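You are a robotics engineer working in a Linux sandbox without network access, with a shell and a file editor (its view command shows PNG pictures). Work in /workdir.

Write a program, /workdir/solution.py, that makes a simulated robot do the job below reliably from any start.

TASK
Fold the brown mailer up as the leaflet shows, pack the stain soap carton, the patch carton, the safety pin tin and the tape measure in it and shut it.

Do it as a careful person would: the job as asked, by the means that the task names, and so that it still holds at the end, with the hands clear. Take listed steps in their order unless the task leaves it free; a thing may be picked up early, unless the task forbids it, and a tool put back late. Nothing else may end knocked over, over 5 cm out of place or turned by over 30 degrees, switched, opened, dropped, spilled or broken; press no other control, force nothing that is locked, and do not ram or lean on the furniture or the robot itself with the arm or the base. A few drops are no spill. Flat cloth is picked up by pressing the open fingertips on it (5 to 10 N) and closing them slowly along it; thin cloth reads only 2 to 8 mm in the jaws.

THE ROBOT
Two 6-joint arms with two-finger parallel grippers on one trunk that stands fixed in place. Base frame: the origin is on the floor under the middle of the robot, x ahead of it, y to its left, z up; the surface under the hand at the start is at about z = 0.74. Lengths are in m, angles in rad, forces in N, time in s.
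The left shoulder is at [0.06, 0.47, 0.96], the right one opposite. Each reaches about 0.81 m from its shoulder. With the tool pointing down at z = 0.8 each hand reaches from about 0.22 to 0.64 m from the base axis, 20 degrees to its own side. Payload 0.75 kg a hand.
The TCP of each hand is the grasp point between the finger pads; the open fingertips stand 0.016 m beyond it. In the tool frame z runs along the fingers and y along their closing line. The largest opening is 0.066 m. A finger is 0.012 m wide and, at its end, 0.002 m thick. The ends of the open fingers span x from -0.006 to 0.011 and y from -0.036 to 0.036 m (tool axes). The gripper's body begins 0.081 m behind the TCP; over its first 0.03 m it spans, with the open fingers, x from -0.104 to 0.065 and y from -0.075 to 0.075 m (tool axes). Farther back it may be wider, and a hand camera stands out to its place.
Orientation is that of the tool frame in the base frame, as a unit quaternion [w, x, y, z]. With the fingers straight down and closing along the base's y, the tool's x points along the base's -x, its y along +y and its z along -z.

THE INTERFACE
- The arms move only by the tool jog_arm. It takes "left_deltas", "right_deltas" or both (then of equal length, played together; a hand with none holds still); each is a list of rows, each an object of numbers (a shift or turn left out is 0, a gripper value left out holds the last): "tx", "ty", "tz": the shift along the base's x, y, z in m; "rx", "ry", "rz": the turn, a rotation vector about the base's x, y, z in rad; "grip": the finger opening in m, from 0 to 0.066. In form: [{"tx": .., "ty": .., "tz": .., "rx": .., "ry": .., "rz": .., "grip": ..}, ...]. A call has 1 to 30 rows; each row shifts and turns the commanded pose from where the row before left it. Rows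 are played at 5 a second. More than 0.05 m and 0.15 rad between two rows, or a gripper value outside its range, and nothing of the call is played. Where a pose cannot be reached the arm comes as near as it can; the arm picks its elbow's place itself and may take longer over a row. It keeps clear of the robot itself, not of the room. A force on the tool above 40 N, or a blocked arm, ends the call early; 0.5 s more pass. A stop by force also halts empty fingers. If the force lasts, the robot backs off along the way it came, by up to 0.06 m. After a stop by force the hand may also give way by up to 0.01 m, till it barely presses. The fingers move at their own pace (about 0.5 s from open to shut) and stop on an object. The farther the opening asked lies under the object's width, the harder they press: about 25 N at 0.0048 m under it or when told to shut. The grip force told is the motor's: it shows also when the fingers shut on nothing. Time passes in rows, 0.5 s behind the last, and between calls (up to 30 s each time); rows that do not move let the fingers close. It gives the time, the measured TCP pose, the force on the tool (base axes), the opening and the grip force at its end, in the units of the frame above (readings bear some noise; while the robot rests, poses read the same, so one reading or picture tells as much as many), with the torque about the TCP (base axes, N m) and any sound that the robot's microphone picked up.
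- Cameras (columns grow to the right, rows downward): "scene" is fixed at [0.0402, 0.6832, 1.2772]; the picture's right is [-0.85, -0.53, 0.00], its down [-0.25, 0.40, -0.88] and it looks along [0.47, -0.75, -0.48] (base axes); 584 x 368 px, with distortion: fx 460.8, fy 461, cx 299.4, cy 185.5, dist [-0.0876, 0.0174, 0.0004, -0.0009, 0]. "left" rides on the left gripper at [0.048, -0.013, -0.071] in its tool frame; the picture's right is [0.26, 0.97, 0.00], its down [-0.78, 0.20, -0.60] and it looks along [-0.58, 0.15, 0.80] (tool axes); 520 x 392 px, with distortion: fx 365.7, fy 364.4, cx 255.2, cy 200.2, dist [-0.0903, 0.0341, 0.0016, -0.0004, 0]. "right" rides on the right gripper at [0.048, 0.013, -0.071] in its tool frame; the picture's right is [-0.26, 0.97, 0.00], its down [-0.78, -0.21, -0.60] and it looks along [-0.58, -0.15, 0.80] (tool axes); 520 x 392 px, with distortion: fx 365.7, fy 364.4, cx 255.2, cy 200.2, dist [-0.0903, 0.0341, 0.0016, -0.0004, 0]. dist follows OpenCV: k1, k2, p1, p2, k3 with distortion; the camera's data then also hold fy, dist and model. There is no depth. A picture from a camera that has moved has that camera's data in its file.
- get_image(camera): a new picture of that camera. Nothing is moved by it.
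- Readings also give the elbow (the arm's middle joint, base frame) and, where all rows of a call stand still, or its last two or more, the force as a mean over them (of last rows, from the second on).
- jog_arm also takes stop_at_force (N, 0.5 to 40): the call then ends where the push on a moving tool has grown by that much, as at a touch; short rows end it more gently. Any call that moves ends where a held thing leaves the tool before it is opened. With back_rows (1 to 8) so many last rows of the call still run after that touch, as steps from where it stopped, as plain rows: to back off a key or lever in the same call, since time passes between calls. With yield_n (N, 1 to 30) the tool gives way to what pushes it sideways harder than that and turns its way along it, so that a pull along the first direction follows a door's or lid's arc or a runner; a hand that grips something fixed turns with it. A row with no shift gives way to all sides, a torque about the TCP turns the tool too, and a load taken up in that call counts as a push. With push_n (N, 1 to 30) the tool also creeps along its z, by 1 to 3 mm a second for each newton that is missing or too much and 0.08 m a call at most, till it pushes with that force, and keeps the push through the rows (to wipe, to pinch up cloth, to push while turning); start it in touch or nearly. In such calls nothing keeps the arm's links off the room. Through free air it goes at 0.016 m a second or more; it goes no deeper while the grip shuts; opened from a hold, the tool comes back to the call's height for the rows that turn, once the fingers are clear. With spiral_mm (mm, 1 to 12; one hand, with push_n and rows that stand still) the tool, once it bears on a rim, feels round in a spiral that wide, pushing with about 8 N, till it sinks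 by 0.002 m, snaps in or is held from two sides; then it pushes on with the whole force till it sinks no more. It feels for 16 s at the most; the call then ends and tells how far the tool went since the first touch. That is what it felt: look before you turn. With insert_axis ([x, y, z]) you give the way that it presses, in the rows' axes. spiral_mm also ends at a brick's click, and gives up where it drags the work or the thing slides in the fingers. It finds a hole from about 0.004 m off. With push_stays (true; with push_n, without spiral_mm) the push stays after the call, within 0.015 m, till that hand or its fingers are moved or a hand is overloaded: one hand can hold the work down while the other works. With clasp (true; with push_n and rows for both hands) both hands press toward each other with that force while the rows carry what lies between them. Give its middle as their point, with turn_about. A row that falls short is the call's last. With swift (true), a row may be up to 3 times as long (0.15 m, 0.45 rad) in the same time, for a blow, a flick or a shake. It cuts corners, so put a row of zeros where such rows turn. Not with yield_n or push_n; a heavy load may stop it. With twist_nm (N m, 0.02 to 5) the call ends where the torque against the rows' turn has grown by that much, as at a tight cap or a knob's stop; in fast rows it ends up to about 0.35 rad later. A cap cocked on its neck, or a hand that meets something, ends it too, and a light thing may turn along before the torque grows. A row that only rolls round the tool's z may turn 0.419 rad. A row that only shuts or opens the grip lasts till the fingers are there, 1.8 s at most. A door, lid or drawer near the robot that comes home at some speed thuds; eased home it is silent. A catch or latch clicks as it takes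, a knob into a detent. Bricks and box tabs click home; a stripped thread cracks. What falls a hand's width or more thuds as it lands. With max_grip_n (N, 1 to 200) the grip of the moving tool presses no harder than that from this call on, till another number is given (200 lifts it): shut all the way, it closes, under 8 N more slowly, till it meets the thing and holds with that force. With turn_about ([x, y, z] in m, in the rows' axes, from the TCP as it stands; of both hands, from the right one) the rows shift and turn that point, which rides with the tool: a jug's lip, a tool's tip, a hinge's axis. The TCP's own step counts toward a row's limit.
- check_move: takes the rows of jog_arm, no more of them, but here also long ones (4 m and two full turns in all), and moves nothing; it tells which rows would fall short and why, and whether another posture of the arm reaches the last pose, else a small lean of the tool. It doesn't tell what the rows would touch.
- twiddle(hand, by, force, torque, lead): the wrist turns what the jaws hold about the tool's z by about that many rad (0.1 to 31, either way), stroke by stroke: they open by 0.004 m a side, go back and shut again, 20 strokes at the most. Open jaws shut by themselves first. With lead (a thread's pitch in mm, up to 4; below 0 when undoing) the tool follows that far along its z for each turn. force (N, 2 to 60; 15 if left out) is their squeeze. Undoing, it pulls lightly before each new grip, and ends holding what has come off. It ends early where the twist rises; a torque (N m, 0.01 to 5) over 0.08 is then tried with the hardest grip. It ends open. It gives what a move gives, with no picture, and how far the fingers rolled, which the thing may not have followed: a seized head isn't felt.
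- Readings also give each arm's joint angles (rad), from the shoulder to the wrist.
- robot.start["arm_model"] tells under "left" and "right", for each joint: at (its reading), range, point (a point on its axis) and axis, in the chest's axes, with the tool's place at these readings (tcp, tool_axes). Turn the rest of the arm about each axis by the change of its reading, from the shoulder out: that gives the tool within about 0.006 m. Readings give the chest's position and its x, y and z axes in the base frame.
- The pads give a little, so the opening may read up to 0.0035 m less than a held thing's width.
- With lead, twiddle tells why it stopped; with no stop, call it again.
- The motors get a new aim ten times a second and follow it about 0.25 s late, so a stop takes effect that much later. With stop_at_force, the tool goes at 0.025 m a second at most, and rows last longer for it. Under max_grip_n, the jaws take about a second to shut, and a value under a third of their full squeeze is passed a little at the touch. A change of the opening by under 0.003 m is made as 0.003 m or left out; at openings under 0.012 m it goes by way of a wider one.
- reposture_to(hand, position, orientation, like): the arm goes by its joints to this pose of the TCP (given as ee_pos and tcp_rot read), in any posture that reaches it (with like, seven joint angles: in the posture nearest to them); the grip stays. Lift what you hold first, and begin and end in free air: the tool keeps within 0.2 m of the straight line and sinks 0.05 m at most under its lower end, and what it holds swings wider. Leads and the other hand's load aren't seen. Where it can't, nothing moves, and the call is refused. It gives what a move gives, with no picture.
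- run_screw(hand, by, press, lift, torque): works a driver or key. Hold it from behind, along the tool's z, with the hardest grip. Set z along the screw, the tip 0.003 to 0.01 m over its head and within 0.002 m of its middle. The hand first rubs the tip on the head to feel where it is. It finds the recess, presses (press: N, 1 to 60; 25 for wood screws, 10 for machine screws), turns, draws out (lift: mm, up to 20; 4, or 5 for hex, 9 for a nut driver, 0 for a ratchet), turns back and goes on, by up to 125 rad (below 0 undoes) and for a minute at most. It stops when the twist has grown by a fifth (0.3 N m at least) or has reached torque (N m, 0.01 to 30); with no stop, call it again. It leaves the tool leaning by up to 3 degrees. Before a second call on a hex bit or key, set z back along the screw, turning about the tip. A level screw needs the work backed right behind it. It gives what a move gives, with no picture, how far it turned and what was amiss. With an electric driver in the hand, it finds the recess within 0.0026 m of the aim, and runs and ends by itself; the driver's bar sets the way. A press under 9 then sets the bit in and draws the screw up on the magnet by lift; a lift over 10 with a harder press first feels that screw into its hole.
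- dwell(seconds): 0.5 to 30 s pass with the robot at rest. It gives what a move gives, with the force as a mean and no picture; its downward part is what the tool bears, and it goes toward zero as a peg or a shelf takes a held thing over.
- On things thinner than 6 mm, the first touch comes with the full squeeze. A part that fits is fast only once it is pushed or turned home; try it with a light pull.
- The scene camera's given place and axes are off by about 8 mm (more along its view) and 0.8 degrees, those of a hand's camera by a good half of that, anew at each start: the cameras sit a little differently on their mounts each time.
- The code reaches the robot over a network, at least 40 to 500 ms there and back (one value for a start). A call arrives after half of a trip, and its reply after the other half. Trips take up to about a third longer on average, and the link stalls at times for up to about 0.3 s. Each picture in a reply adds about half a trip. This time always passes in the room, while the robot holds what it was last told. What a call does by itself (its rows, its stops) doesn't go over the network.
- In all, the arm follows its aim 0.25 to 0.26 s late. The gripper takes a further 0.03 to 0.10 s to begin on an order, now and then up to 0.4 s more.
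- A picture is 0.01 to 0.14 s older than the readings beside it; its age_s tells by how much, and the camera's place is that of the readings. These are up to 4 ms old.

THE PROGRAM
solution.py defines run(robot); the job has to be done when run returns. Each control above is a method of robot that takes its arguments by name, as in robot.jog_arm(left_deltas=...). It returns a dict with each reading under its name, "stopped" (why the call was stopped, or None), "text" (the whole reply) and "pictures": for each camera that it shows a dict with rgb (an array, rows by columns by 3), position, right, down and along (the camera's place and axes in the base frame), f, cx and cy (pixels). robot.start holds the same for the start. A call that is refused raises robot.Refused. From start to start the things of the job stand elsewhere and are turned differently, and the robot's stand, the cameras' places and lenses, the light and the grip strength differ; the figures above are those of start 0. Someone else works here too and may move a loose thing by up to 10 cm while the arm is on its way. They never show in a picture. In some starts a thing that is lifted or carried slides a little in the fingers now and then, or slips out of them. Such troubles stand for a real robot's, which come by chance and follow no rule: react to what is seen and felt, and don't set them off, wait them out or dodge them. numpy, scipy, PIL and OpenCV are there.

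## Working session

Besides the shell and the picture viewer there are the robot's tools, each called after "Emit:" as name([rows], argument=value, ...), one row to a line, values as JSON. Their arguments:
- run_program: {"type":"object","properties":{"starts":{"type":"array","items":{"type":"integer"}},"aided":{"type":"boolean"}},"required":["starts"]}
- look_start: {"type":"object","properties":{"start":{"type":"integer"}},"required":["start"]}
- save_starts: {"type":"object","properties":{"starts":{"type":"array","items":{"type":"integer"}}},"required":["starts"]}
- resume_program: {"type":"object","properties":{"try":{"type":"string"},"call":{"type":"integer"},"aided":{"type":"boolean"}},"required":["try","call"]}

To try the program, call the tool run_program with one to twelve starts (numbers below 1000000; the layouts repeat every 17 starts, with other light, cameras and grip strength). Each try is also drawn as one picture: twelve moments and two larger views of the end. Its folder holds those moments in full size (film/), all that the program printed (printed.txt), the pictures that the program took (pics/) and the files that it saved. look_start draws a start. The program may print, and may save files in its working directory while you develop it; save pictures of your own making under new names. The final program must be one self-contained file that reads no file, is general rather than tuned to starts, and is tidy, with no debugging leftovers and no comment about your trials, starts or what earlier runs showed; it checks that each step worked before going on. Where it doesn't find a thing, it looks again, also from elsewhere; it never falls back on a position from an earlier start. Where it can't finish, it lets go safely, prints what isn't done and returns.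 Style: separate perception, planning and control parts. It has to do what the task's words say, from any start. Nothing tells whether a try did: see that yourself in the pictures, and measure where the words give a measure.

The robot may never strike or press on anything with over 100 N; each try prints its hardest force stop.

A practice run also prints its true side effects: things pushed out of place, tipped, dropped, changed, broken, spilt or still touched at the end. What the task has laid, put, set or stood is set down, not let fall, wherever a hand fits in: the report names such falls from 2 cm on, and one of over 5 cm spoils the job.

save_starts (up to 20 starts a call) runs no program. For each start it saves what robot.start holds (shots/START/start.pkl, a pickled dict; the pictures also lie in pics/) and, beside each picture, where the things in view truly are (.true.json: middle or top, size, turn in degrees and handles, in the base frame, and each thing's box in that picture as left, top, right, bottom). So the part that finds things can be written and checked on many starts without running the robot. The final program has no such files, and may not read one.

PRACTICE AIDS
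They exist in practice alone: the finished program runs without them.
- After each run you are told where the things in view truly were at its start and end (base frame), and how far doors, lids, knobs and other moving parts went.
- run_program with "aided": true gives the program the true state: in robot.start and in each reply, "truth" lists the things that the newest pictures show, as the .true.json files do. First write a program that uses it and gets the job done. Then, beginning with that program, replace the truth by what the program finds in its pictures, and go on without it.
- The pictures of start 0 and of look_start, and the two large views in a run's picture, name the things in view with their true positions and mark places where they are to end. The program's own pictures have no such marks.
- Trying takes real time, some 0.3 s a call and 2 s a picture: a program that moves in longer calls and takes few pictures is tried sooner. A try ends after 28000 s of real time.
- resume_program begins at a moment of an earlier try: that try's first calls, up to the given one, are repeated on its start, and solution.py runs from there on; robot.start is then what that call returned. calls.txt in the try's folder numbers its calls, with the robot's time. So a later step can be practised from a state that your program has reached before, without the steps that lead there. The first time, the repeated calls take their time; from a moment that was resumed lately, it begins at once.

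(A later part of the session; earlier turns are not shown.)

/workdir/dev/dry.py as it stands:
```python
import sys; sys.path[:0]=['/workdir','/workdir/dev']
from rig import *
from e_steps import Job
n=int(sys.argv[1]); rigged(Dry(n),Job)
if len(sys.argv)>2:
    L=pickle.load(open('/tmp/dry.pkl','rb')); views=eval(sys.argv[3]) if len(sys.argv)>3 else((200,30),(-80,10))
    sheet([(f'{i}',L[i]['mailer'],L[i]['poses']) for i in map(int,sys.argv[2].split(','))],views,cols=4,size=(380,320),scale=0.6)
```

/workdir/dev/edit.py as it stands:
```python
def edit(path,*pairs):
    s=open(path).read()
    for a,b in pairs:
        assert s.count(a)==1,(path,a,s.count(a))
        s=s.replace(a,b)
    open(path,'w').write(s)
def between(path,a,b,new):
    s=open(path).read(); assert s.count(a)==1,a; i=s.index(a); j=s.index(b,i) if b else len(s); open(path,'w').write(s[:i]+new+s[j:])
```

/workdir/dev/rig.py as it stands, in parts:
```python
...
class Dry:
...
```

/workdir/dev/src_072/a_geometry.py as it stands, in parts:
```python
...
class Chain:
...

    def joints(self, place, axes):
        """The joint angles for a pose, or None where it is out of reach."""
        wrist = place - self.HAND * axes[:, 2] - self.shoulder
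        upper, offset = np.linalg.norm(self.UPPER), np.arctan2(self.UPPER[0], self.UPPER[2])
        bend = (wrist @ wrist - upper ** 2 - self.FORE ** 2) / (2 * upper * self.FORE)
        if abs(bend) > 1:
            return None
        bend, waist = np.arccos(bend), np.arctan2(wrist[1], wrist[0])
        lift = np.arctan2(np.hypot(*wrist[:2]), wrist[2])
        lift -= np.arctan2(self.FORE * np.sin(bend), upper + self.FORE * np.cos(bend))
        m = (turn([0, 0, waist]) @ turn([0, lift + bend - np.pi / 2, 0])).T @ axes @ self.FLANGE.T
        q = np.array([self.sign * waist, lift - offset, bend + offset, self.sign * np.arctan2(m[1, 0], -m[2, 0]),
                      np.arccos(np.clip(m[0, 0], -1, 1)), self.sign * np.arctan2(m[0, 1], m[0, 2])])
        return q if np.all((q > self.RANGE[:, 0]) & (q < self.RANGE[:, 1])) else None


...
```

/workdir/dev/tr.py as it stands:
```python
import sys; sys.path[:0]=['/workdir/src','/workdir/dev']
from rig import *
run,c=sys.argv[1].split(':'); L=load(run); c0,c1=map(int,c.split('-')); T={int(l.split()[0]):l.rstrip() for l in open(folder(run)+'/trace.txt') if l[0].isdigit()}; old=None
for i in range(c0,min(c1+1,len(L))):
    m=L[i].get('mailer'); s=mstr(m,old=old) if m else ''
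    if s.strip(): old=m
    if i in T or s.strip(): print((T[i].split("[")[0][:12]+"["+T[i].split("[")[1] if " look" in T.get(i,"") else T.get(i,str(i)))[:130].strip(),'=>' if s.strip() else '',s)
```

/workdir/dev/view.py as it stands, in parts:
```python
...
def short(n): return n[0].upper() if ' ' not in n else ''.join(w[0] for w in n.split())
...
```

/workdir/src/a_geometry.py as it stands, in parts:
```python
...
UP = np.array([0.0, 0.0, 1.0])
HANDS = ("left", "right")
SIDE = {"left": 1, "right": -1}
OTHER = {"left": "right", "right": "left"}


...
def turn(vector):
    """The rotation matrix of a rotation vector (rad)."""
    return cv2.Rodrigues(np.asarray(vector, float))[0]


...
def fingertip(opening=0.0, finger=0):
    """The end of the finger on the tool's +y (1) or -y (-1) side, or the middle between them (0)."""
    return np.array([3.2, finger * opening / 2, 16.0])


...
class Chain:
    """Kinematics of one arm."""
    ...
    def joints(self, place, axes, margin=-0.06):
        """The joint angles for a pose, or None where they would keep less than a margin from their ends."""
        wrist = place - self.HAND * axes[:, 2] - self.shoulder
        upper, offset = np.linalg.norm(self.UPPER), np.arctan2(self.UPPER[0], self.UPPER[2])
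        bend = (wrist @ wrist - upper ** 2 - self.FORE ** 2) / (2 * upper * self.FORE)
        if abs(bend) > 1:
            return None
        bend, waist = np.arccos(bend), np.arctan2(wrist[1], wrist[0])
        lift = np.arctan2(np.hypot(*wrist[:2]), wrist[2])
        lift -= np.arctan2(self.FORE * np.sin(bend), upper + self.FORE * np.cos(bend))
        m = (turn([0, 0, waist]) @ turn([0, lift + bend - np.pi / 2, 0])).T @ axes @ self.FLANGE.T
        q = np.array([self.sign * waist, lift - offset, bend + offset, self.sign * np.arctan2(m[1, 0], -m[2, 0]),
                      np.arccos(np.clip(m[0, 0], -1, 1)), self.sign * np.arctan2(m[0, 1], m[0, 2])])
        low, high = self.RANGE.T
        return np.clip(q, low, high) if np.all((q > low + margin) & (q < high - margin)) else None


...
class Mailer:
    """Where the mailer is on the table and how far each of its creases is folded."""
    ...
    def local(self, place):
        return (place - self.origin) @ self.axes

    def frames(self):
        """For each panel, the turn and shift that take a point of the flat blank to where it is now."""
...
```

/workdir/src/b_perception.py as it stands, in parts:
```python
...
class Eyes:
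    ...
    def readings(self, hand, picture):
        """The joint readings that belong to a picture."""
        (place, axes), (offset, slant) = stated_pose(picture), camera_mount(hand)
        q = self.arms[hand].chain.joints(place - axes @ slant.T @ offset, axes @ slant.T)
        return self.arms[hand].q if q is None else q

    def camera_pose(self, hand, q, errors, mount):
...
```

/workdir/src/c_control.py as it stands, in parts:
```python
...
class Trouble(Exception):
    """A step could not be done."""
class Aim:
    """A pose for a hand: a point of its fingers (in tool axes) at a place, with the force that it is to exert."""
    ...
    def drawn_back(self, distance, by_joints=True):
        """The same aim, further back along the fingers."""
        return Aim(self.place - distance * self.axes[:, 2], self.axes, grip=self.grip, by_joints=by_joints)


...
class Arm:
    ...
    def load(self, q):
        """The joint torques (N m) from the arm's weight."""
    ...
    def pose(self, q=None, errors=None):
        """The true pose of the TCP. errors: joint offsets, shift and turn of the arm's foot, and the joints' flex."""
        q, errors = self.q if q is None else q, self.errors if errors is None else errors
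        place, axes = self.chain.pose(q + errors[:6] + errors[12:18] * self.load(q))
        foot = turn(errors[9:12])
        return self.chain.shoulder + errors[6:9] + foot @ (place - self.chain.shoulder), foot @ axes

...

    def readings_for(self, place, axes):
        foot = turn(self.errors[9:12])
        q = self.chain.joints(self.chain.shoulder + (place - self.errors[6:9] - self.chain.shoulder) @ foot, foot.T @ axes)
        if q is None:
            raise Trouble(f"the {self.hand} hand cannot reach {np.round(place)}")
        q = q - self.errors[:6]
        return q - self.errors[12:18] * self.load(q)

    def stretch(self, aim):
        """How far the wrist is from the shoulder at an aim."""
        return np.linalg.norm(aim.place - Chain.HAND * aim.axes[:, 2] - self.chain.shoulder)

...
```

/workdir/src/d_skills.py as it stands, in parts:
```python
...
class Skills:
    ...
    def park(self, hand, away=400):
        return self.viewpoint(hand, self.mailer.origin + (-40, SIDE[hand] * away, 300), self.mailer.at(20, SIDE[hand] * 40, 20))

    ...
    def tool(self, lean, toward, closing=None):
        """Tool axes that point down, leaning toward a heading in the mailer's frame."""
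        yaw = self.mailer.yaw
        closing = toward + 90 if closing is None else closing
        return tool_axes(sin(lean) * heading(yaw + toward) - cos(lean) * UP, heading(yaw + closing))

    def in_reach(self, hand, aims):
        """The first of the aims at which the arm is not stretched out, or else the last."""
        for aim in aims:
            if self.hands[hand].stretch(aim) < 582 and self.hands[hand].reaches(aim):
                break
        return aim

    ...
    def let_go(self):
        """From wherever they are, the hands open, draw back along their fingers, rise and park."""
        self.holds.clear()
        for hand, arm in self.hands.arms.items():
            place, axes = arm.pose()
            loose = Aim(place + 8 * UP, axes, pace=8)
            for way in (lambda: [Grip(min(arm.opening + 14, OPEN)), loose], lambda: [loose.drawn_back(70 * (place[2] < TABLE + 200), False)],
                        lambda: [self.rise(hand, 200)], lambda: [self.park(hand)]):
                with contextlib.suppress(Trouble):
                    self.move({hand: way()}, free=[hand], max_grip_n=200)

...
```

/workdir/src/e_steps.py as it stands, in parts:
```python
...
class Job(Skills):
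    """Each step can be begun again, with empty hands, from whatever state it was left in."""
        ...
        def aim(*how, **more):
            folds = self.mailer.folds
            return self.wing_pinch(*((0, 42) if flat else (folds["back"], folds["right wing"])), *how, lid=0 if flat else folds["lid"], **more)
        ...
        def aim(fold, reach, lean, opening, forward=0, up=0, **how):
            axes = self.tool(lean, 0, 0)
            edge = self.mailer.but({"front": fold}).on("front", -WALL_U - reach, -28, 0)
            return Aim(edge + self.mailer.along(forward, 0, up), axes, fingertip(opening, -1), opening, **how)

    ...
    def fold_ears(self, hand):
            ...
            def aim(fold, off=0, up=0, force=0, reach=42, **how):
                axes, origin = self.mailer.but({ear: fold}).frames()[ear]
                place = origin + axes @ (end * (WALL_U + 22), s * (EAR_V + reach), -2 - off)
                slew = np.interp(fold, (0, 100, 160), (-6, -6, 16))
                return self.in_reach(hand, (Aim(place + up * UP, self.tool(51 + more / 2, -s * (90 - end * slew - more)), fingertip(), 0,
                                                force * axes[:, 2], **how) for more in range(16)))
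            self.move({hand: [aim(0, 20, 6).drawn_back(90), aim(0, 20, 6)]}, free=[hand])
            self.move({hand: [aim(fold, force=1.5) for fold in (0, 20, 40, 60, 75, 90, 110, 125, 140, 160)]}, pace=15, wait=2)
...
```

```bash
cd /workdir && ls runs/073_start31 runs/073_start31/pics | head -30; cat runs/073_start31/printed.txt | head; python dev/tr.py 72.11:216-232 | cut -c1-200; grep -n latch_side runs/072_start11/trace.txt runs/073_start25/trace.txt | cut -c1-170
```

```text
runs/073_start31:
calls.txt
film
film.png
log.pkl
pics
printed.txt
solution.py
trace.txt

runs/073_start31/pics:
000_left.json
000_left.png
000_right.json
000_right.png
000_scene.json
000_scene.png
001_scene.json
001_scene.png
002_left.json
002_left.png
003_right.json
003_right.png
005_left.json
005_left.png
006_right.json
006_right.png
009_left.json
009_left.png
010_right.json
Trying to roll over the right wall: the right wall's tabs did not click
Trying to roll over the right wall: the crease of the right outer part stands at 54 degrees
Trying to roll over the right wall: the crease of the right outer part stands at 55 degrees
Trying to roll over the right wall: stopped in row 2 (right hand): the force on the tool passed its limit at 61 N (the readings are from after the stop); the commanded pose is now the measured one
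Not done: roll over the right wall, roll over the left wall, pack the patch carton, pack the tape measure, pack the safety pin tin, pack the stain soap carton, shut the mailer.
done
216 scoop_side_ L -37,88,84 e1,1,1 F-1,5,4 o66 => @379,-215,-1.0 F=89 B=90 L=4 lfe=89 lbe=89 lo=81 lt=1 li=20 rfe=90 rbe=90 ro=90 rt=80 ri=100 rw=-1
219   look @[292 0.95] dli=-3 drbe=-8  
220 slide_to L -38,85,84 e0,-2,0 F2,-3,-3 o66 | R -21,-105,13 e2,-5,1 F-2,-6,4 o8 => @379,-150,-0.7 tilt1 lo=84 li=19
221 => tilt1 
222 => tilt1 
223   look @[293 0.94] d-0,-2,-0.2 dli=-3 drbe=-8 => tilt1 
224 roll_side_w L -38,83,110 e2,2,-2 F-2,4,3 o66 => @379,-150,-1.0 tilt1 lo=90 lt=10 li=28
225 roll_side_w L -22,114,84 e0,1,-1 F-3,4,2 o0 => @378,-148,-0.5 lfe=89 lo=81 lt=3 li=23
228   look @[278 0.93] d-1,-2,0.1 dli=-3 drbe=-8  
229 roll_side_w L -19,99,54 e1,3,-1 F-2,4,5 o28 => lo=88 lt=83 li=39
230 roll_side_w L -20,93,10 e2,3,-0 F-4,10,5 o32 g2 => @377,-145,-0.2 lo=89 lt=98 li=59
runs/072_start11/trace.txt:135:200 latch_side_ R -22,-98,15 e0,2,1 F4,3,-4 o8  
runs/072_start11/trace.txt:137:204 latch_side_ R -23,-100,13 e-1,0,6 F-8,-6,33 o8  
runs/072_start11/trace.txt:138:205 latch_side_ R -22,-100,13 e-0,-0,3 F-1,-2,1 o8  heard: click, click 
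runs/072_start11/trace.txt:156:234 latch_side_ L -19,102,13 e3,2,-1 F5,-8,-3 o8  
runs/072_start11/trace.txt:158:238 latch_side_ L -18,102,12 e4,2,5 F2,0,23 o8  
runs/072_start11/trace.txt:159:239 latch_side_ L -19,102,12 e3,2,2 F4,-8,-1 o8  
runs/072_start11/trace.txt:160:240 latch_side_ L -21,101,19 e1,1,-1 F4,-8,-0 o8  
runs/072_start11/trace.txt:161:241 latch_side_ L -22,103,3 e0,3,-4 F2,-3,16 o9 g6  heard: click, click 
runs/072_start11/trace.txt:162:242 latch_side_ L -24,104,4 e-1,4,-6 F1,-2,-3 o9 g6  
runs/073_start25/trace.txt:157:235 latch_side_ R -21,-99,14 e1,1,0 F2,3,-3 o9 g14  
runs/073_start25/trace.txt:159:239 latch_side_ R -21,-100,12 e1,-0,5 F-2,-1,29 o9 g15  heard: click, click 
runs/073_start25/trace.txt:160:240 latch_side_ R -22,-100,12 e-0,-0,2 F3,0,-1 o9 g14  
runs/073_start25/trace.txt:178:269 latch_side_ L -20,100,12 e2,0,-2 F3,-8,-4 o8  
runs/073_start25/trace.txt:180:273 latch_side_ L -23,102,3 e-1,2,-4 F0,2,19 o9 g7  
runs/073_start25/trace.txt:181:274 latch_side_ L -23,102,5 e-1,2,-5 F1,-4,-3 o9 g6  
runs/073_start25/trace.txt:182:275 latch_side_ L -20,102,17 e2,2,-3 F2,-6,-3 o8  
runs/073_start25/trace.txt:183:276 latch_side_ L -23,103,2 e-0,3,-5 F2,-1,21 o9 g7  
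runs/073_start25/trace.txt:184:277 latch_side_ L -22,102,5 e1,2,-5 F2,-6,-3 o9 g6  
runs/073_start25/trace.txt:185:278 latch_side_ L -20,101,17 e2,1,-3 F4,-8,-4 o8  
runs/073_start25/trace.txt:186:279 latch_side_ L -23,103,2 e-0,3,-5 F1,2,29 o9 g12  heard: click, click 
runs/073_start25/trace.txt:187:280 latch_side_ L -23,102,5 e-1,2,-5 F-1,-1,-3 o9 g11  
```

```bash
cd /workdir && cat dev/view.py | head -80; cat dev/pics.py
```

```text
import sys; sys.path[:0]=['/workdir/src','/workdir/dev']
from c_control import *
from scipy.spatial import ConvexHull
from scipy.optimize import least_squares
import pickle,glob,functools
np.set_printoptions(precision=1,suppress=True,linewidth=160)
NAMES={'front wall':'front','back wall':'back','lid':'lid','tuck flap':'tuck'}
for s_ in HANDS:
    for a_,b_ in(('front ear','front ear'),('back ear','back ear'),('outer wall','outer'),('wall top','top'),('inner wall','inner'),('lid wing','wing')): NAMES[f'{s_} {a_}']=f'{s_} {b_}'
def short(n): return n[0].upper() if ' ' not in n else ''.join(w[0] for w in n.split())
CEN={n:np.r_[(p[3].min(0)+p[3].max(0))/2,1.5] for n,p in PANELS.items()}
def true_mailer(truth,old=None):
    folds=dict(old.folds) if old else {}; piv={}; x0=None; tilt=0
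    for t in truth:
        if t['name']=='brown mailer': x0=np.array([t['centre'][0]*1e3,t['centre'][1]*1e3,t['yaw']+90]); tilt=t['tilt']
        elif t['name'][13:] in NAMES: n=NAMES[t['name'][13:]]; folds[n]=t['now']; piv[n]=(np.array(t['pivot'])*1e3,np.array(t['axis']),np.array(t['centre'])*1e3)
    wt=1
    if x0 is None:
        if not old: return None
        x0=np.r_[old.origin[:2],old.yaw]; wt=0.02
    miss=set()
    for n in piv:
        p=PANELS[n][0]
        while p!='base':
            if p not in piv: miss.add(p)
            p=PANELS[p][0]
    miss=sorted(miss); f0=np.array([folds.get(n,0) for n in miss])
    def make(x): return Mailer(*x[:3],folds|dict(zip(miss,x[3:])))
    def fun(x):
        F=make(x).frames(); r=list((x[:3]-x0)*wt)+list((x[3:]-f0)*0.04)
        for n,(p,a,c) in piv.items():
            R,o=F[n]; d=p-o-R@PANELS[n][1]; ax=R@PANELS[n][2]
            r+=list(d-ax*(d@ax))+list(np.cross(ax,a)*50)+list(0.7*(c-o-R@CEN[n]))
        return np.array(r)
    m=make(least_squares(fun,np.r_[x0,f0],max_nfev=10).x); m.tilt=tilt; m.listed=set(piv)|set(miss); return m
def mstr(m,keys=None,old=None):
    s=''
    if old is None or np.abs(m.origin-old.origin).max()>0.9 or abs(m.yaw-old.yaw)>0.4: s='@%.0f,%.0f,%.1f '%(*m.origin[:2],m.yaw)
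    if getattr(m,'tilt',0): s+=f'tilt{m.tilt} '
    return s+' '.join(f'{short(k)}={v:.0f}' for k,v in m.folds.items() if abs(v-(old.folds[k] if old else 0))>0.9)
def bx(x,y,z): return np.array([(a,b,c) for a in x for b in y for c in z],float)
@functools.lru_cache(200)
def parts(op):
    h=op/2; out={}
    for s in(-1,1): out['fing%+d'%s]=np.array([(x,s*(h+y),z) for z,xs,ys in((16,(-1.7,8),(0,2)),(-50,(-26,23),(5,29)),(-75,(-17,17),(4,31))) for x in xs for y in ys])
    out['rail']=bx((-17,17),(-75,75),(-78,-100)); out['body']=bx((-35,25),(-37,37),(-81,-155))
    out['d405']=bx((-104,-58),(-22,22),(-85,-130)); out['mount']=bx((-60,-30),(-22,22),(-110,-145))
    out['cam']=bx((17,62),(-22,22),(-66,-86)); out['wrist']=bx((-25,25),(-30,30),(-155,-230))
    return {k:(v,ConvexHull(v).equations) for k,v in out.items()}
def poly_samples(P,step=5):
    e=[a+(b-a)*t for a,b in zip(P,np.roll(P,-1,0)) for t in np.linspace(0,1,max(2,int(np.linalg.norm(b-a)/2.5)))]
    g=np.stack(np.meshgrid(np.arange(P[:,0].min(),P[:,0].max(),step),np.arange(P[:,1].min(),P[:,1].max(),step)),-1).reshape(-1,2)
    g=[p for p in g if cv2.pointPolygonTest(P.astype('f4'),tuple(map(float,p)),False)>0]
    return np.c_[np.array(e+g),np.full(len(e)+len(g),1.5)]
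SAMP={n:poly_samples(p[3]) for n,p in PANELS.items()}
BEAM=np.array([(x,y,z) for x,z in [(180,z) for z in range(790,834,6)]+[(x,833) for x in range(60,180,10)] for y in range(-600,600,6)],float)
def hullpts(V):
    H=ConvexHull(V); return np.array([V[a]+(V[b]-V[a])*t for s in H.simplices for a,b in zip(s,np.roll(s,1)) for t in np.linspace(0,1,6)])
@functools.lru_cache(200)
def gpts(op): return np.vstack([hullpts(v) for v,_ in parts(op).values()])
def clearance(m,poses,lim=6,extra={}):
    F=m.frames(); W={short(n) if n!='base' else 'base':SAMP[n]@F[n][0].T+F[n][1] for n in PANELS}; out={}
    for h,(p,R,op) in poses.items():
        T=dict(W,beam=BEAM,**extra); op=round(op)
        if h=='left' and 'right' in poses: p2,R2,o2=poses['right']; T['hand']=gpts(round(o2))@R2.T+p2
        for k,(V,E) in parts(op).items():
            z=(V@R.T+p)[:,2].min()-TABLE
            if z<lim and 'fing' not in k: out[f'{h[0]}.{k}~table']=z
        for n,P in T.items():
            Q=(P-p)@R; Q=Q[np.linalg.norm(Q-[0,0,-100],axis=1)<190]
            if len(Q):
                for k,(V,E) in parts(op).items():
                    d=(Q@E[:,:3].T+E[:,3]).max(1).min()-(1.5 if n in W else 0)
                    if d<(lim if n in W or n=='goods' else 3*lim): out[f'{h[0]}.{k}~{n}']=d
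    return out
def cstr(c): return ' '.join(f'{k}:{v:.0f}' for k,v in c.items())
def draw(m,poses,az,el,size=(440,380),scale=0.85,centre=None,items=()):
    fw=-np.array([cos(el)*cos(az),cos(el)*sin(az),sin(el)]); rt=unit(np.cross(fw,UP)) if el<89 else np.array([-sin(az),cos(az),0]); dn=np.cross(fw,rt); A=np.array([rt,dn,fw])
    c=m.at(0,0,70) if centre is None else centre; im=np.full((size[1],size[0],3),235,'u1'); zb=np.full(im.shape[:2],1e9,'f4'); yy,xx=np.mgrid[:size[1],:size[0]]
    def face(P,col,edge=True):
import sys; sys.path[:0]=['/workdir/src','/workdir/dev']
from rig import *
T=[]
for a in sys.argv[1:]:
    run,c=a.split(':'); L=load(run)
    for i in map(int,c.split(',')):
        im=cv2.resize(unpack_pic(L[i]['picture'])['rgb'],(440,310),interpolation=cv2.INTER_AREA); cv2.putText(im,f"{run} {i} {L[i]['camera']}",(4,14),0,0.45,(255,0,0),1); T.append(im)
cols=min(3,len(T)); T+=[T[0]*0]*(-len(T)%cols); cv2.imwrite('/tmp/m.png',np.vstack([np.hstack(T[i:i+cols]) for i in range(0,len(T),cols)])[...,::-1])
```

```bash
cd /workdir && python - <<'EOF'
import sys; sys.path[:0]=['/workdir/src','/workdir/dev']
from rig import *
for run,r in (('73.31',range(216,236)),('73.25',range(264,282)),('73.27',range(222,234))):
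    L=load(run); h='left' if run=='73.25' else 'right'
    for i in r:
        if 'text' in L[i]:
            m=L[i]['mailer']; p,R,o=L[i]['poses'][h]
            print(run,i,'%.1f/%.1f/%.1f'%tuple(m.folds[f'{h} {k}'] for k in('outer','top','inner')),'F%.1f B%.1f'%(m.folds['front'],m.folds['back']),'ears %.1f %.1f'%(m.folds[f'{h} front ear'],m.folds[f'{h} back ear']),'o%.1f'%o,np.round(m.local(p+R@fingertip()),1),'click' in L[i]['text'])
EOF
python dev/pics.py 73.31:222,223,224
```

```text
73.31 216 90.1/87.2/37.2 F91.2 B90.0 ears 89.7 89.7 o28.1 [-21.5 -96.6  54.2] False
73.31 217 89.1/98.1/60.9 F91.1 B90.0 ears 89.6 89.6 o31.5 [-20.9 -90.   10.8] False
73.31 221 90.0/68.9/111.1 F91.3 B91.0 ears 89.6 89.6 o8.2 [ -20.9 -101.5   14. ] False
73.31 225 90.0/69.7/110.3 F91.5 B90.7 ears 89.6 89.6 o9.0 [ -21.2 -101.5    4.7] False
73.31 226 90.0/69.4/110.6 F91.3 B90.4 ears 89.6 89.6 o9.0 [ -21.  -101.8    7.3] False
73.31 227 90.0/68.5/111.5 F90.7 B90.5 ears 89.7 89.7 o8.3 [ -20.2 -101.9   18.4] False
73.31 228 90.0/69.4/110.7 F91.3 B90.8 ears 89.6 89.6 o9.0 [ -20.3 -101.7    4.8] False
73.31 229 90.0/69.4/110.7 F91.3 B90.4 ears 89.6 89.6 o9.0 [ -20.7 -101.9    8.4] False
73.31 230 90.0/68.4/111.6 F90.6 B90.6 ears 89.7 89.7 o8.3 [ -18.9 -101.9   18.3] False
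73.31 231 90.0/69.4/110.6 F91.3 B90.8 ears 89.6 89.6 o9.0 [ -19.3 -101.6    4.5] False
73.31 232 90.0/69.4/110.6 F91.1 B90.6 ears 89.6 89.6 o8.9 [ -19.5 -101.7    7. ] False
73.31 233 90.0/68.4/111.6 F90.8 B90.5 ears 89.7 89.7 o8.3 [ -16.1 -102.1   18.9] False
73.31 234 90.0/69.7/110.4 F91.4 B90.5 ears 89.6 89.6 o8.8 [ -18.1 -101.6    4.6] False
73.31 235 90.0/69.5/110.5 F91.0 B90.5 ears 89.6 89.6 o8.8 [ -18.3 -101.8    8. ] False
73.25 264 90.4/53.1/67.1 F89.5 B89.5 ears 90.0 90.0 o28.0 [-20.9  93.9  56.1] False
73.25 265 88.7/86.7/72.0 F89.5 B89.5 ears 89.5 89.5 o31.4 [-19.4  88.4  10.5] False
73.25 269 90.0/69.8/110.3 F89.5 B89.5 ears 89.6 89.5 o8.3 [-20.1  99.1  12.5] False
73.25 273 89.8/75.5/104.7 F89.5 B89.5 ears 89.6 89.5 o9.1 [-21.5  99.3   2.5] False
73.25 274 89.8/75.5/104.7 F89.1 B89.5 ears 89.6 89.5 o9.1 [-22.1  99.1   5. ] False
73.25 275 89.8/75.3/104.9 F89.0 B89.5 ears 89.6 89.5 o8.3 [-20.6 100.2  16.6] False
73.25 276 89.8/78.8/101.5 F89.0 B89.5 ears 89.6 89.5 o9.1 [-21.7  99.4   2.2] False
73.25 277 89.7/78.7/101.6 F89.0 B89.5 ears 89.6 89.5 o9.1 [-22.3  99.4   5. ] False
73.25 278 89.7/78.0/102.3 F89.0 B89.5 ears 89.6 89.5 o8.3 [-21.1  99.8  16.9] False
73.25 279 90.0/80.5/99.8 F89.0 B89.5 ears 89.6 89.5 o9.0 [-22.1  99.5   2.3] True
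73.25 280 89.7/80.5/99.8 F88.4 B89.5 ears 89.6 89.5 o9.0 [-23.   99.2   4.8] False
73.25 281 89.6/79.8/99.5 F88.7 B89.5 ears 89.6 89.5 o23.8 [-20.7  96.5 100.9] False
73.27 225 89.7/80.2/100.2 F90.1 B89.1 ears 89.6 89.6 o9.4 [ -21.2 -100.2   10.3] True
73.27 226 89.7/80.2/100.1 F90.2 B89.5 ears 89.6 89.6 o8.6 [ -21.8 -100.1    9.5] False
73.27 227 89.7/80.2/100.1 F89.8 B90.1 ears 89.6 89.6 o8.6 [ -21.8 -100.3   10.4] False
73.27 228 89.7/80.2/100.2 F89.8 B89.7 ears 89.6 89.6 o8.3 [ -21.3 -100.2   12.2] False
73.27 232 89.7/80.2/100.2 F89.8 B90.0 ears 89.6 89.6 o8.3 [ -22.1 -100.2   11.9] False
```

View /tmp/m.png

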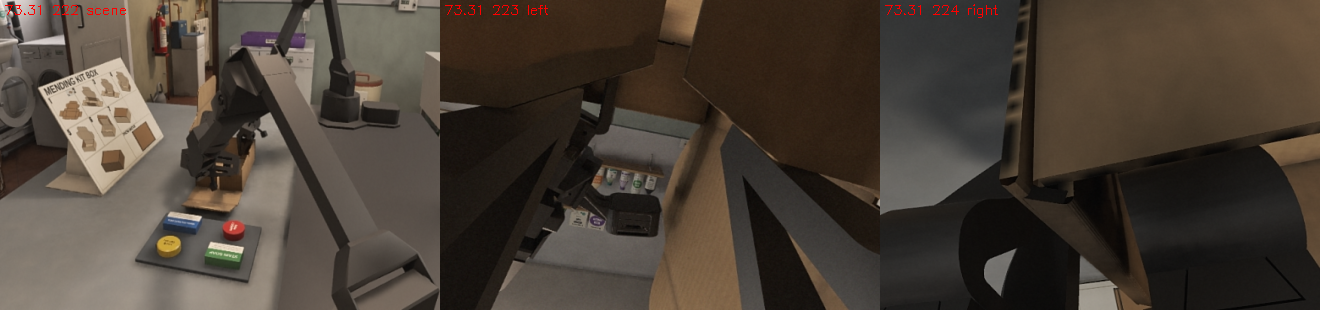

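```bash
cd /workdir && cat dev/margins.py; python dev/tr.py 73.17:131-175 | cut -c1-180 | head -40; python dev/tr.py 73.25:175-200 | cut -c1-180;  python dev/tr.py 73.25:255-266 | cut -c1-180
```

```text
import sys; sys.path[:0]=['/workdir/src','/workdir/dev']
from rig import *
import rig as R_, e_steps, io, contextlib
R_.swept=lambda *a:(TRACE['left'].clear(),TRACE['right'].clear(),'')[2]
worst={}
orig=Arm.servo
def servo(a,q,*x):
    st=[f for f in traceback.extract_stack() if f.filename.split('/')[-1] in('e_steps.py','d_skills.py') and f.name not in('move','approach')]
    if st:
        key=(st[0].name,st[-1].lineno,a.hand[0]); lo,hi=Chain.RANGE.T; mg=np.minimum(q-lo,hi-q)
        for name,v,lim in (('q2',mg[1],.12),('q3',mg[2],.15),('q4',mg[3],.35),('q5',mg[4],.15),('sing',abs(q[4]),.25),('q6',mg[5],.35),('str',(603-np.linalg.norm(a.chain.links(q)[3][3]-a.chain.shoulder))/100,.13)):
            if v<lim and v<worst.get(key+(name,),(9,))[0]: worst[key+(name,)]=(round(float(v),2),N)
    return orig(a,q,*x)
Arm.servo=servo
for N in map(int,sys.argv[1].split(',')):
    o=io.StringIO()
    with contextlib.redirect_stdout(o): rigged(Dry(N),e_steps.Job)
    if 'done' not in o.getvalue()[-10:]: print(N,o.getvalue()[-300:])
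for k,v in worst.items(): print(*k,*v)
131 => @385,-198,-0.3 F=76 B=77 L=5 lbe=-1 li=20 lw=1 rfe=-1 rbe=-1 ri=18 rw=-2
132   look @[349 0.85]  
133 fold_ears R -36,-202,117 F2,-0,2 o0  
134 fold_ears R -29,-230,111 e1,-0,1 F2,-1,2 o0  
137   look @[383 0.87]  
138 fold_ears R 94,-140,23 e0,2,-1 F0,0,2 o0  
139 fold_ears R 57,-66,26 e3,-4,-1 F3,-1,-4 o0 => B=69 rbe=158
140 fold_ears R 31,-179,116 e1,-1,-1 F1,-0,-4 o0 => rbe=87 rt=-2 rw=0
143 TROUBLE the right hand cannot reach [ 275. -387.  799.]  
144 let_go L 31,83,11 e-2,-0,-1 F2,-3,-2 o40 => @383,-198,0.2 
145 let_go L 18,120,70 e-0,-0,1 F4,-6,-2 o40 => rt=-0
146 let_go L 16,123,204 e-1,3,4 F0,-1,-2 o40  
147 let_go L -29,330,227 e-0,-2,-3 F3,-4,-0 o66  
148 let_go R 31,-179,124 e-0,0,-1 F-1,1,-3 o14  
149 let_go R 39,-234,170 e2,-1,0 F-1,1,-2 o14  
150 let_go R 39,-237,200 e0,-2,0 F-0,1,-4 o14  
151 let_go R -25,-333,230 e2,-1,1 F4,-1,0 o66  
154   look @[867 0.96]  
155 hold_base L 34,83,4 e1,-1,1 F3,-3,16 o26  
156 fold_ears R -27,-230,112 e3,-0,2 F0,-0,2 o0  
159 TROUBLE the right hand cannot reach [ 274. -387.  799.]  
160 let_go L 35,83,11 e1,1,-1 F1,-2,-2 o40 => @381,-198,0.5 
161 let_go L 19,119,71 e1,-1,1 F3,-5,-2 o40  
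162 let_go L 19,119,203 e0,1,3 F-1,-1,-2 o40  
163 let_go L -26,330,230 e0,-2,1 F3,-3,0 o66 => lt=-1
164 let_go R -32,-228,117 e-2,2,-1 F0,0,-2 o14  
165 let_go R -31,-273,173 e-1,1,0 F0,1,-2 o14 => lt=-0
166 let_go R -31,-273,200 e-1,0,0 F-0,-0,-3 o14  
167 let_go R -29,-332,229 e0,1,-1 F-0,-1,-1 o66  
170   look @[874 0.95]  
171 hold_base L 34,84,4 e1,-0,1 F-1,-0,17 o26  
172 fold_ears R -29,-231,111 e1,-1,1 F0,-0,2 o0  
175 TROUBLE the right hand cannot reach [ 273. -388.  799.]  
175   look F[289 0.97] dlt=3 dli=-4 drfe=-4 drbe=-5 => @395,-200,5.2 F=66 B=69 L=4 lfe=-1 lbe=-1 li=25 rfe=88 rbe=85 ri=19
176 scoop_side_ R -50,-255,78 e2,-0,2 F2,-1,-2 o66  
179   look @[277 0.95] d0,-2,-0.2 dlt=3 dli=-4  
180 scoop_side_ R -35,-213,22 e2,0,-0 F1,-0,2 o66  
181 scoop_side_ R -39,-88,84 e0,-1,0 F1,-1,1 o66 g1 => rbe=88 ro=85
184   look @[277 0.98] dlt=3 dli=-4 drt=3  
185 fold_right_ R -38,-87,84 e0,-0,1 F2,-3,2 o66 g1 => ro=87 rt=-1
186 fold_right_ R -56,-202,116 e-2,0,-1 F0,1,-3 o66 => ro=46
189   look @[397 0.95] d2,1,0.2 dlt=3 dli=-3 drt=3  
190 hold_base R -60,-203,170 e-1,0,0 F0,-0,-3 o66  
191 hold_base R -16,-41,2 F0,-1,10 o35 => rbe=85
192 hold_base R -16,-41,2 e-0,-1,-1 F1,0,17 o36  
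193 fold_left_e L 8,141,93 e0,0,-0 F2,-5,-2 o26  
194 fold_ears L -30,231,110 e0,1,0 F3,-4,-1 o0  
197   look @[453 0.99] d-0,-2,-0.0 dlt=3 dli=-3 drbe=4 drt=4 => rt=-1
198 fold_ears L 93,140,20 e-3,-2,0 F-5,5,2 o0 g20 => lbe=4
199 fold_ears L 60,62,29 e2,0,0 F-3,5,3 o0 g20 => @398,-202,2.8 B=67 lbe=152
200 fold_ears L 37,180,123 e2,2,1 F3,-5,-2 o0 g20 => lbe=83 rt=-0
255 slide_to L -38,84,84 e1,-3,0 F2,-2,-3 o66 | R -21,-106,12 e1,-6,-0 F-3,-6,4 o9 g14 => @374,-151,0.4 tilt2 F=90 B=90 L=4 lfe=89 lbe=89 lo=82 lt=-2 li=17 lw=-1 rfe=90 rbe=90 ro=9
256 => tilt2 
257 => tilt2 
258   look @[327 0.94] dli=4 drfe=-9 drbe=-8 => tilt2 
259 get_behind_ L -34,87,95 e-2,-2,1 F-3,3,3 o0 g20 => @374,-149,0.3 lo=88 lt=6 li=39
260 roll_side_w L -21,113,85 e1,-0,-0 F-1,5,1 o0 g20 => @375,-149,-0.2 lo=80 lt=3 li=30
263   look @[317 0.98] drfe=-9 drbe=-8  
264 roll_side_w L -20,95,56 e0,-0,1 F-2,4,6 o28 g1 => lfe=90 lbe=90 lo=90 lt=53 li=67
265 roll_side_w L -19,92,10 e3,2,0 F-3,7,3 o31 => @375,-146,-0.0 lo=89 lt=87 li=72
```

```bash
cd /workdir && python dev/tr.py 73.25:200-212 | cut -c1-180; python dev/tr.py 73.25:140-175 | cut -c1-180; python dev/tr.py 73.25:244-255 | cut -c1-180
```

```text
200 fold_ears L 37,180,123 e2,2,1 F3,-5,-2 o0 g20 => @398,-202,2.8 F=66 B=67 L=4 lfe=-1 lbe=83 li=25 lw=1 rfe=88 rbe=85 ro=45 ri=17
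203   look @[453 0.98] d-0,-2,-0.1 dlt=5 dli=-3 drbe=4  
204 fold_ears L -97,141,18 e-0,-1,0 F-1,4,3 o0 g20  
205 fold_ears L -61,62,27 e-1,0,-2 F-3,5,2 o0 g20 => F=65
206 fold_ears L -35,179,123 e2,-0,0 F2,-3,-4 o0 g20  
207 => lfe=89
209   look l[451 0.99] dlfe=-6 dlbe=-3 dlt=5 drbe=4  
210 draw_ears L -4,59,78 e-4,-1,-0 F-2,4,3 o66  
211 draw_ears L 2,62,53 e2,2,1 F-4,6,17 o11 => F=89 B=90 L=0 lbe=85 lw=-12 rbe=86
212 let_go_of_e L 1,54,94 e1,-0,-0 F3,-5,-4 o12 => F=76 B=80 L=3 lbe=83 lw=-1 rbe=85
140 pry_once R -41,191,24 e-0,-1,2 F1,-1,17 o59 g7 => @395,-196,4.3 F=24 B=77 L=4 lbe=-1 li=56 lw=1 rbe=-1 ri=19 rw=-2
141 pry_once R -40,201,17 e0,1,0 F-3,-4,1 o66 => @388,-198,1.6 lt=-0 li=25
142 pry_once R -41,200,75 e-0,1,-1 F-0,-0,-3 o66  
145   look @[496 0.97] dli=-4  
146 overfold_fr R -59,-25,92 e1,2,2 F3,2,-0 o66  
147 overfold_fr R -104,-29,81 e2,-1,-0 F3,2,-0 o58  
150   look @[532 0.98] d-1,-2,-0.1  
151 overfold_fr R -102,-27,17 e0,1,1 F1,-0,1 o58  
152 hold_base L 33,87,4 e0,3,1 F-3,6,20 o26  
153 overfold_fr R -2,-29,41 e6,-1,4 F-4,-3,5 o40 => @394,-200,5.1 F=135 lfe=-2 rfe=-2
154 overfold_fr R -58,-28,102 e0,-0,-0 F4,2,-2 o40 => F=75
155 overfold_fr R -60,-28,128 e-2,1,-2 F-1,-0,-3 o40  
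158   look @[314 1.00] dli=-5  
159 fold_ears R -35,-204,119 F-3,1,0 o0 g20  
160 fold_ears R -29,-231,112 e1,-1,2 F-2,0,2 o0 g20  
163   look @[253 0.90] dli=-4  
164 fold_ears R 93,-140,24 e-1,2,0 F1,-0,2 o0 g20  
165 fold_ears R 55,-64,28 e1,-2,1 F3,-1,-3 o0 g20 => B=69 rbe=154
166 fold_ears R 29,-180,117 e-1,-1,0 F-1,1,-2 o0 g19 => rbe=85 rw=1
169   look B[301 0.99] dlt=3 dli=-4 drbe=-5  
170 fold_ears R -97,-141,23 e-2,1,1 F1,-1,2 o0 g20  
171 fold_ears R -58,-62,27 e-3,-0,-0 F-2,-1,2 o0 g20 => F=66 rfe=159
172 fold_ears R -33,-179,119 e-1,-0,0 F1,-0,-2 o0 g19 => rfe=88
175   look F[289 0.97] dlt=3 dli=-4 drfe=-4 drbe=-5  
244 => @385,-199,-0.2 F=90 B=90 L=4 lfe=89 lbe=83 li=25 lw=-1 rfe=90 rbe=90 ro=90 rt=81 ri=100
245   look @[409 0.94] d-1,-2,0.0 dlfe=-5 dlt=4 drfe=-7 drbe=-7  
246 scoop_side_ L -52,248,76 e-0,-2,-1 F2,-3,-2 o66  
249   look @[337 0.97] dlfe=-5 dlt=3 dli=-4 drfe=-8 drbe=-7 drw=3  
250 scoop_side_ L -38,212,21 e-1,1,-1 F-0,2,3 o66 => @384,-200,-0.1 
251 scoop_side_ L -36,88,84 e3,1,1 F-2,8,1 o66 => @383,-203,0.1 tilt2 B=89 lbe=89 lo=81 lt=-3 li=18
252 => tilt2 
253 => tilt2 
254   look @[323 0.96] dlt=3 dli=4 drfe=-8 drbe=-7 drw=3 => tilt2 
255 slide_to L -38,84,84 e1,-3,0 F2,-2,-3 o66 | R -21,-106,12 e1,-6,-0 F-3,-6,4 o9 g14 => @374,-151,0.4 tilt2 
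```

```bash
cd /workdir && cat > /tmp/ear.py <<'EOF'
import sys; sys.path[:0]=['/workdir/src','/workdir/dev']
from rig import *
from e_steps import *
job=Job(Dry(0))
def rawq(ch,place,axes):
    R=Chain.RANGE.copy(); Chain.RANGE=R*0+[-9,9]; q=ch.joints(place,axes); Chain.RANGE=R; return q
for hand in HANDS:
  s=SIDE[hand]
  for x,yaw in((380,-6),(380,6),(400,0)):
    job.mailer=Mailer(x,-200,yaw,{'front':72,'back':72})
    for wall,end in(("back",1),("front",-1)):
        ear=f'{hand} {wall} ear'; out=[]
        for fold,off,up,back in((0,20,6,90),(0,20,6,0),(60,0,0,0),(100,0,0,0),(160,0,0,0),(90,75,85,0)):
            axes,origin=job.mailer.but({ear:fold}).frames()[ear]
            place=origin+axes@(end*(WALL_U+22),s*(EAR_V+42),-2-off); slew=np.interp(fold,(0,100,160),(-6,-6,16))
            a=Aim(place+up*UP,job.tool(51,-s*(90-end*slew)),fingertip()).drawn_back(back)
            q=rawq(job.hands[hand].chain,a.place,a.axes); out.append(None if q is None else '%.2f,%.2f,%.2f'%tuple(q[3:]))
        print(hand,x,yaw,wall,*out)
EOF
python /tmp/ear.py
```

```text
left 380 -6 back 0.97,1.07,-1.64 0.91,1.06,-1.45 1.04,0.87,-1.63 1.00,0.87,-1.53 0.88,0.49,-1.14 1.03,0.93,-1.66
left 380 -6 front 1.77,0.54,-2.30 1.88,0.48,-2.32 1.51,0.50,-1.96 1.38,0.49,-1.78 1.07,0.86,-1.67 1.30,0.59,-1.79
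left 380 6 back 1.22,0.74,-1.83 1.19,0.68,-1.72 1.29,0.58,-1.77 1.20,0.57,-1.63 0.86,0.22,-0.99 1.22,0.64,-1.73
left 380 6 front 2.49,0.35,-2.70 2.55,0.32,-2.72 2.03,0.28,-2.25 1.74,0.25,-1.95 1.20,0.60,-1.65 1.64,0.31,-1.91
left 400 0 back 1.04,0.94,-1.69 0.99,0.90,-1.53 1.10,0.76,-1.64 1.03,0.76,-1.52 0.82,0.41,-1.03 1.08,0.82,-1.66
left 400 0 front 1.98,0.45,-2.38 2.06,0.40,-2.39 1.62,0.41,-1.98 1.43,0.39,-1.76 1.08,0.77,-1.61 1.38,0.48,-1.78
right 380 -6 back 0.91,1.25,-2.39 1.07,1.07,-2.48 1.17,1.00,-2.58 1.24,0.97,-2.57 1.80,0.75,-2.68 0.95,1.19,-2.40
right 380 -6 front 1.09,0.99,-2.85 1.69,0.89,3.08 1.59,0.87,-2.92 1.67,0.85,-2.87 1.33,0.93,-2.75 1.12,1.04,-2.49
right 380 6 back 0.81,1.43,-2.31 0.92,1.24,-2.37 0.98,1.15,-2.48 1.03,1.11,-2.47 1.47,0.84,-2.51 0.84,1.35,-2.36
right 380 6 front 0.89,1.12,-2.72 1.25,0.93,-2.94 1.24,0.96,-2.73 1.32,0.93,-2.70 1.06,1.05,-2.66 0.95,1.18,-2.45
right 400 0 back 0.85,1.36,-2.30 0.97,1.18,-2.37 1.04,1.10,-2.47 1.10,1.06,-2.47 1.57,0.79,-2.52 0.89,1.29,-2.34
right 400 0 front 0.99,1.06,-2.73 1.42,0.90,-2.98 1.37,0.92,-2.75 1.44,0.89,-2.72 1.15,1.01,-2.65 1.03,1.11,-2.43
```

```bash
cd /workdir && grep -n "joints(" src/*.py dev/*.py | cut -c1-170; cat dev/edit.py; cat dev/dryall.py; grep -n -A12 "== pack_tape" runs/073_start27/trace.txt | cut -c1-170
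```

```text
src/a_geometry.py:118:    def joints(self, place, axes, margin=-0.06):
src/b_perception.py:368:        q = self.arms[hand].chain.joints(place - axes @ slant.T @ offset, axes @ slant.T)
src/c_control.py:58:        solved = self.chain.joints(1000 * np.array(reply[self.hand + "_ee_pos"]), Rotation.from_quat([x, y, z, w]).as_matrix())
src/c_control.py:102:        q = self.chain.joints(self.chain.shoulder + (place - self.errors[6:9] - self.chain.shoulder) @ foot, foot.T @ axes)
src/c_control.py:117:        return self.stretch(aim) < 590 and self.chain.joints(aim.place, aim.axes, 0.02) is not None
dev/design.py:36:            p,R=aim(h,m,*c); q=A.chain.joints(p,R); K=p+HAND_CORNERS@R.T
dev/give.py:11:        e=L[i]; t=e['text']; c=e['cmd'][h]; q=c[-1]; a=A0(h); qc=a.chain.joints(*c[0])
def edit(path,*pairs):
    s=open(path).read()
    for a,b in pairs:
        assert s.count(a)==1,(path,a,s.count(a))
        s=s.replace(a,b)
    open(path,'w').write(s)
def between(path,a,b,new):
    s=open(path).read(); assert s.count(a)==1,a; i=s.index(a); j=s.index(b,i) if b else len(s); open(path,'w').write(s[:i]+new+s[j:])
import subprocess,sys,re,collections
from concurrent.futures import ThreadPoolExecutor
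L=[int(a) for a in sys.argv[1:]] or range(17)
def go(n): return subprocess.run(['python3','dev/dry.py',str(n)],capture_output=True,text=True).stdout
hits=collections.defaultdict(dict)
for n,o in zip(L,ThreadPoolExecutor(2).map(go,L)):
    for l in o.split('\n'):
        m=re.match(r'(\d+) (\w+)',l)
        if m:
            for c,d in re.findall(r'([lr]\.\S+~\w+):(-?\d+)@',l):
                if 'fing' in c and c.split('~')[1] not in('beam','hand','leaflet','goods'): continue
                h=hits[m[2],c]; h[n]=min(h.get(n,99),int(d))
    if not o.strip().endswith('done'): print(n,[l for l in o.split('\n') if l.startswith('==')][-1][:40],re.findall(r'in (\w+)\n',o),o.strip().split('\n')[-1])
    else: print(n,'ok',re.findall(r't=(\d+)',o)[-1],end='; ')
print()
for (w,c),h in hits.items(): print(w,c,(f'ALL {min(h.values())}' if len(h)>len(L)*0.6 else h))
208:== pack_tape: call 302 t=539 @348,-107,-0.3 F=90 B=89 L=1 T=-1 lfe=83 lbe=82 lo=90 lt=81 li=99 rfe=83 rbe=83 ro=88 rt=80 ri=99 rw=4
209-303 take L -38,213,121 e2,-2,1 F2,-3,-1 o66  
210-304 take L -43,163,94 F-3,3,1 o66  
211-305 take L -37,154,89 e0,-0,1 F-2,3,1 o66  
212-306   goods saf:310,49,748
213-306 TROUBLE the left hand cannot reach [308.  53. 794.]
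214-307 let_go L -38,154,95 e-1,-0,-2 F-1,0,-3 o66  
215-308 let_go L -38,159,166 e1,0,-1 F-1,-1,-2 o66  
216-309 let_go L -37,160,199 e0,0,-1 F-0,-0,-3 o66  
217-310 let_go L -30,331,231 F3,-2,1 o66  
218-311 let_go R -25,-273,234 e0,-0,-1 F-0,0,-3 o66  
219-312 let_go R -24,-273,235 e0,-0,1 F2,1,-1 o66  
220-313 let_go R -24,-273,236 e0,0,0 F0,-1,-1 o66  
```

```bash
cd /workdir && rm -rf dev/src_073 && cp -r src dev/src_073 && python - <<'EOF'
import sys; sys.path.insert(0,'dev')
from edit import *
edit('src/a_geometry.py',
('''OTHER = {"left": "right", "right": "left"}
''',''),
('''    def joints(self, place, axes, margin=-0.06):
        """The joint angles for a pose, or None where they would keep less than a margin from their ends."""
''','''    def joints(self, place, axes):
        """The joint angles for a pose, or None where the arm is too short."""
'''),
('''        q = np.array([self.sign * waist, lift - offset, bend + offset, self.sign * np.arctan2(m[1, 0], -m[2, 0]),
                      np.arccos(np.clip(m[0, 0], -1, 1)), self.sign * np.arctan2(m[0, 1], m[0, 2])])
        low, high = self.RANGE.T
        return np.clip(q, low, high) if np.all((q > low + margin) & (q < high - margin)) else None
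''','''        return np.array([self.sign * waist, lift - offset, bend + offset, self.sign * np.arctan2(m[1, 0], -m[2, 0]),
                         np.arccos(np.clip(m[0, 0], -1, 1)), self.sign * np.arctan2(m[0, 1], m[0, 2])])
'''))
edit('src/b_perception.py',
('''        return self.arms[hand].q if q is None else q
''','''        return self.arms[hand].q if q is None or np.abs(q - self.arms[hand].q).max() > 0.2 else q
'''))
between('src/c_control.py','    def readings_for(','    def stretch(','''    def readings_for(self, place, axes, margin=-0.06):
        """The joint readings at a true pose. They have to keep a margin from the joints' ends."""
        foot, (low, high) = turn(self.errors[9:12]), Chain.RANGE.T
        q = self.chain.joints(self.chain.shoulder + (place - self.errors[6:9] - self.chain.shoulder) @ foot, foot.T @ axes)
        if q is not None:
            q = q - self.errors[:6]
            q = (q - self.errors[12:18] * self.load(q) + np.pi) % (2 * np.pi) - np.pi
            if np.all((q > low + margin) & (q < high - margin)):
                return np.clip(q, low, high)
        raise Trouble(f"the {self.hand} hand cannot reach {np.round(place)}")

''')
edit('src/c_control.py',
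('''        return self.stretch(aim) < 590 and self.chain.joints(aim.place, aim.axes, 0.02) is not None
''','''        try:
            self.readings_for(aim.place, aim.axes, 0.02)
        except Trouble:
            return False
        return self.stretch(aim) < 590
'''))
edit('src/d_skills.py',
('''        """From wherever they are, the hands open, draw back along their fingers, rise and park."""
        self.holds.clear()
        for hand, arm in self.hands.arms.items():
            place, axes = arm.pose()
''','''        """From wherever they are, the hands open, draw back along their fingers, rise and park; one that holds the mailer down goes last."""
        for hand in sorted(HANDS, key=lambda hand: self.holds.pop(hand, None) is not None):
            arm = self.hands[hand]
            place, axes = arm.pose()
'''))
edit('src/e_steps.py',
('''                slew = np.interp(fold, (0, 100, 160), (-6, -6, 16))
                return self.in_reach(hand, (Aim(place + up * UP, self.tool(51 + more / 2, -s * (90 - end * slew - more)), fingertip(), 0,
                                                force * axes[:, 2], **how) for more in range(16)))
''','''                toward = -s * (90 - end * np.interp(fold, (0, 100, 160), (-6, -6, 16)))
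                return self.in_reach(hand, (Aim(place + up * UP, self.tool(51 + more / 2, toward + s * more, toward + s * more + 90 + roll), fingertip(), 0,
                                                force * axes[:, 2], **how) for roll in (0, -12, -24, -36) for more in range(16)))
'''))
EOF
sed -i 's/for fold,off,up,back in/for fold,off,up,back,roll in/; s/in((0,20,6,90).*):/in((0,20,6,0,0),(0,20,6,0,-12),(0,20,6,0,12),(0,20,6,0,24)):/; s/-s\*(90-end\*slew))/-s*(90-end*slew),-s*(90-end*slew)+90+roll)/' /tmp/ear.py && python /tmp/ear.py | grep "right.*front"
```

```text
right 380 -6 front 1.69,0.89,3.08 1.68,0.89,-3.06 1.69,0.89,2.95 1.69,0.89,2.81
right 380 6 front 1.25,0.93,-2.94 1.25,0.93,-2.81 1.25,0.93,-3.08 1.26,0.93,3.07
right 400 0 front 1.42,0.90,-2.98 1.42,0.90,-2.85 1.42,0.90,-3.12 1.42,0.90,3.02
```

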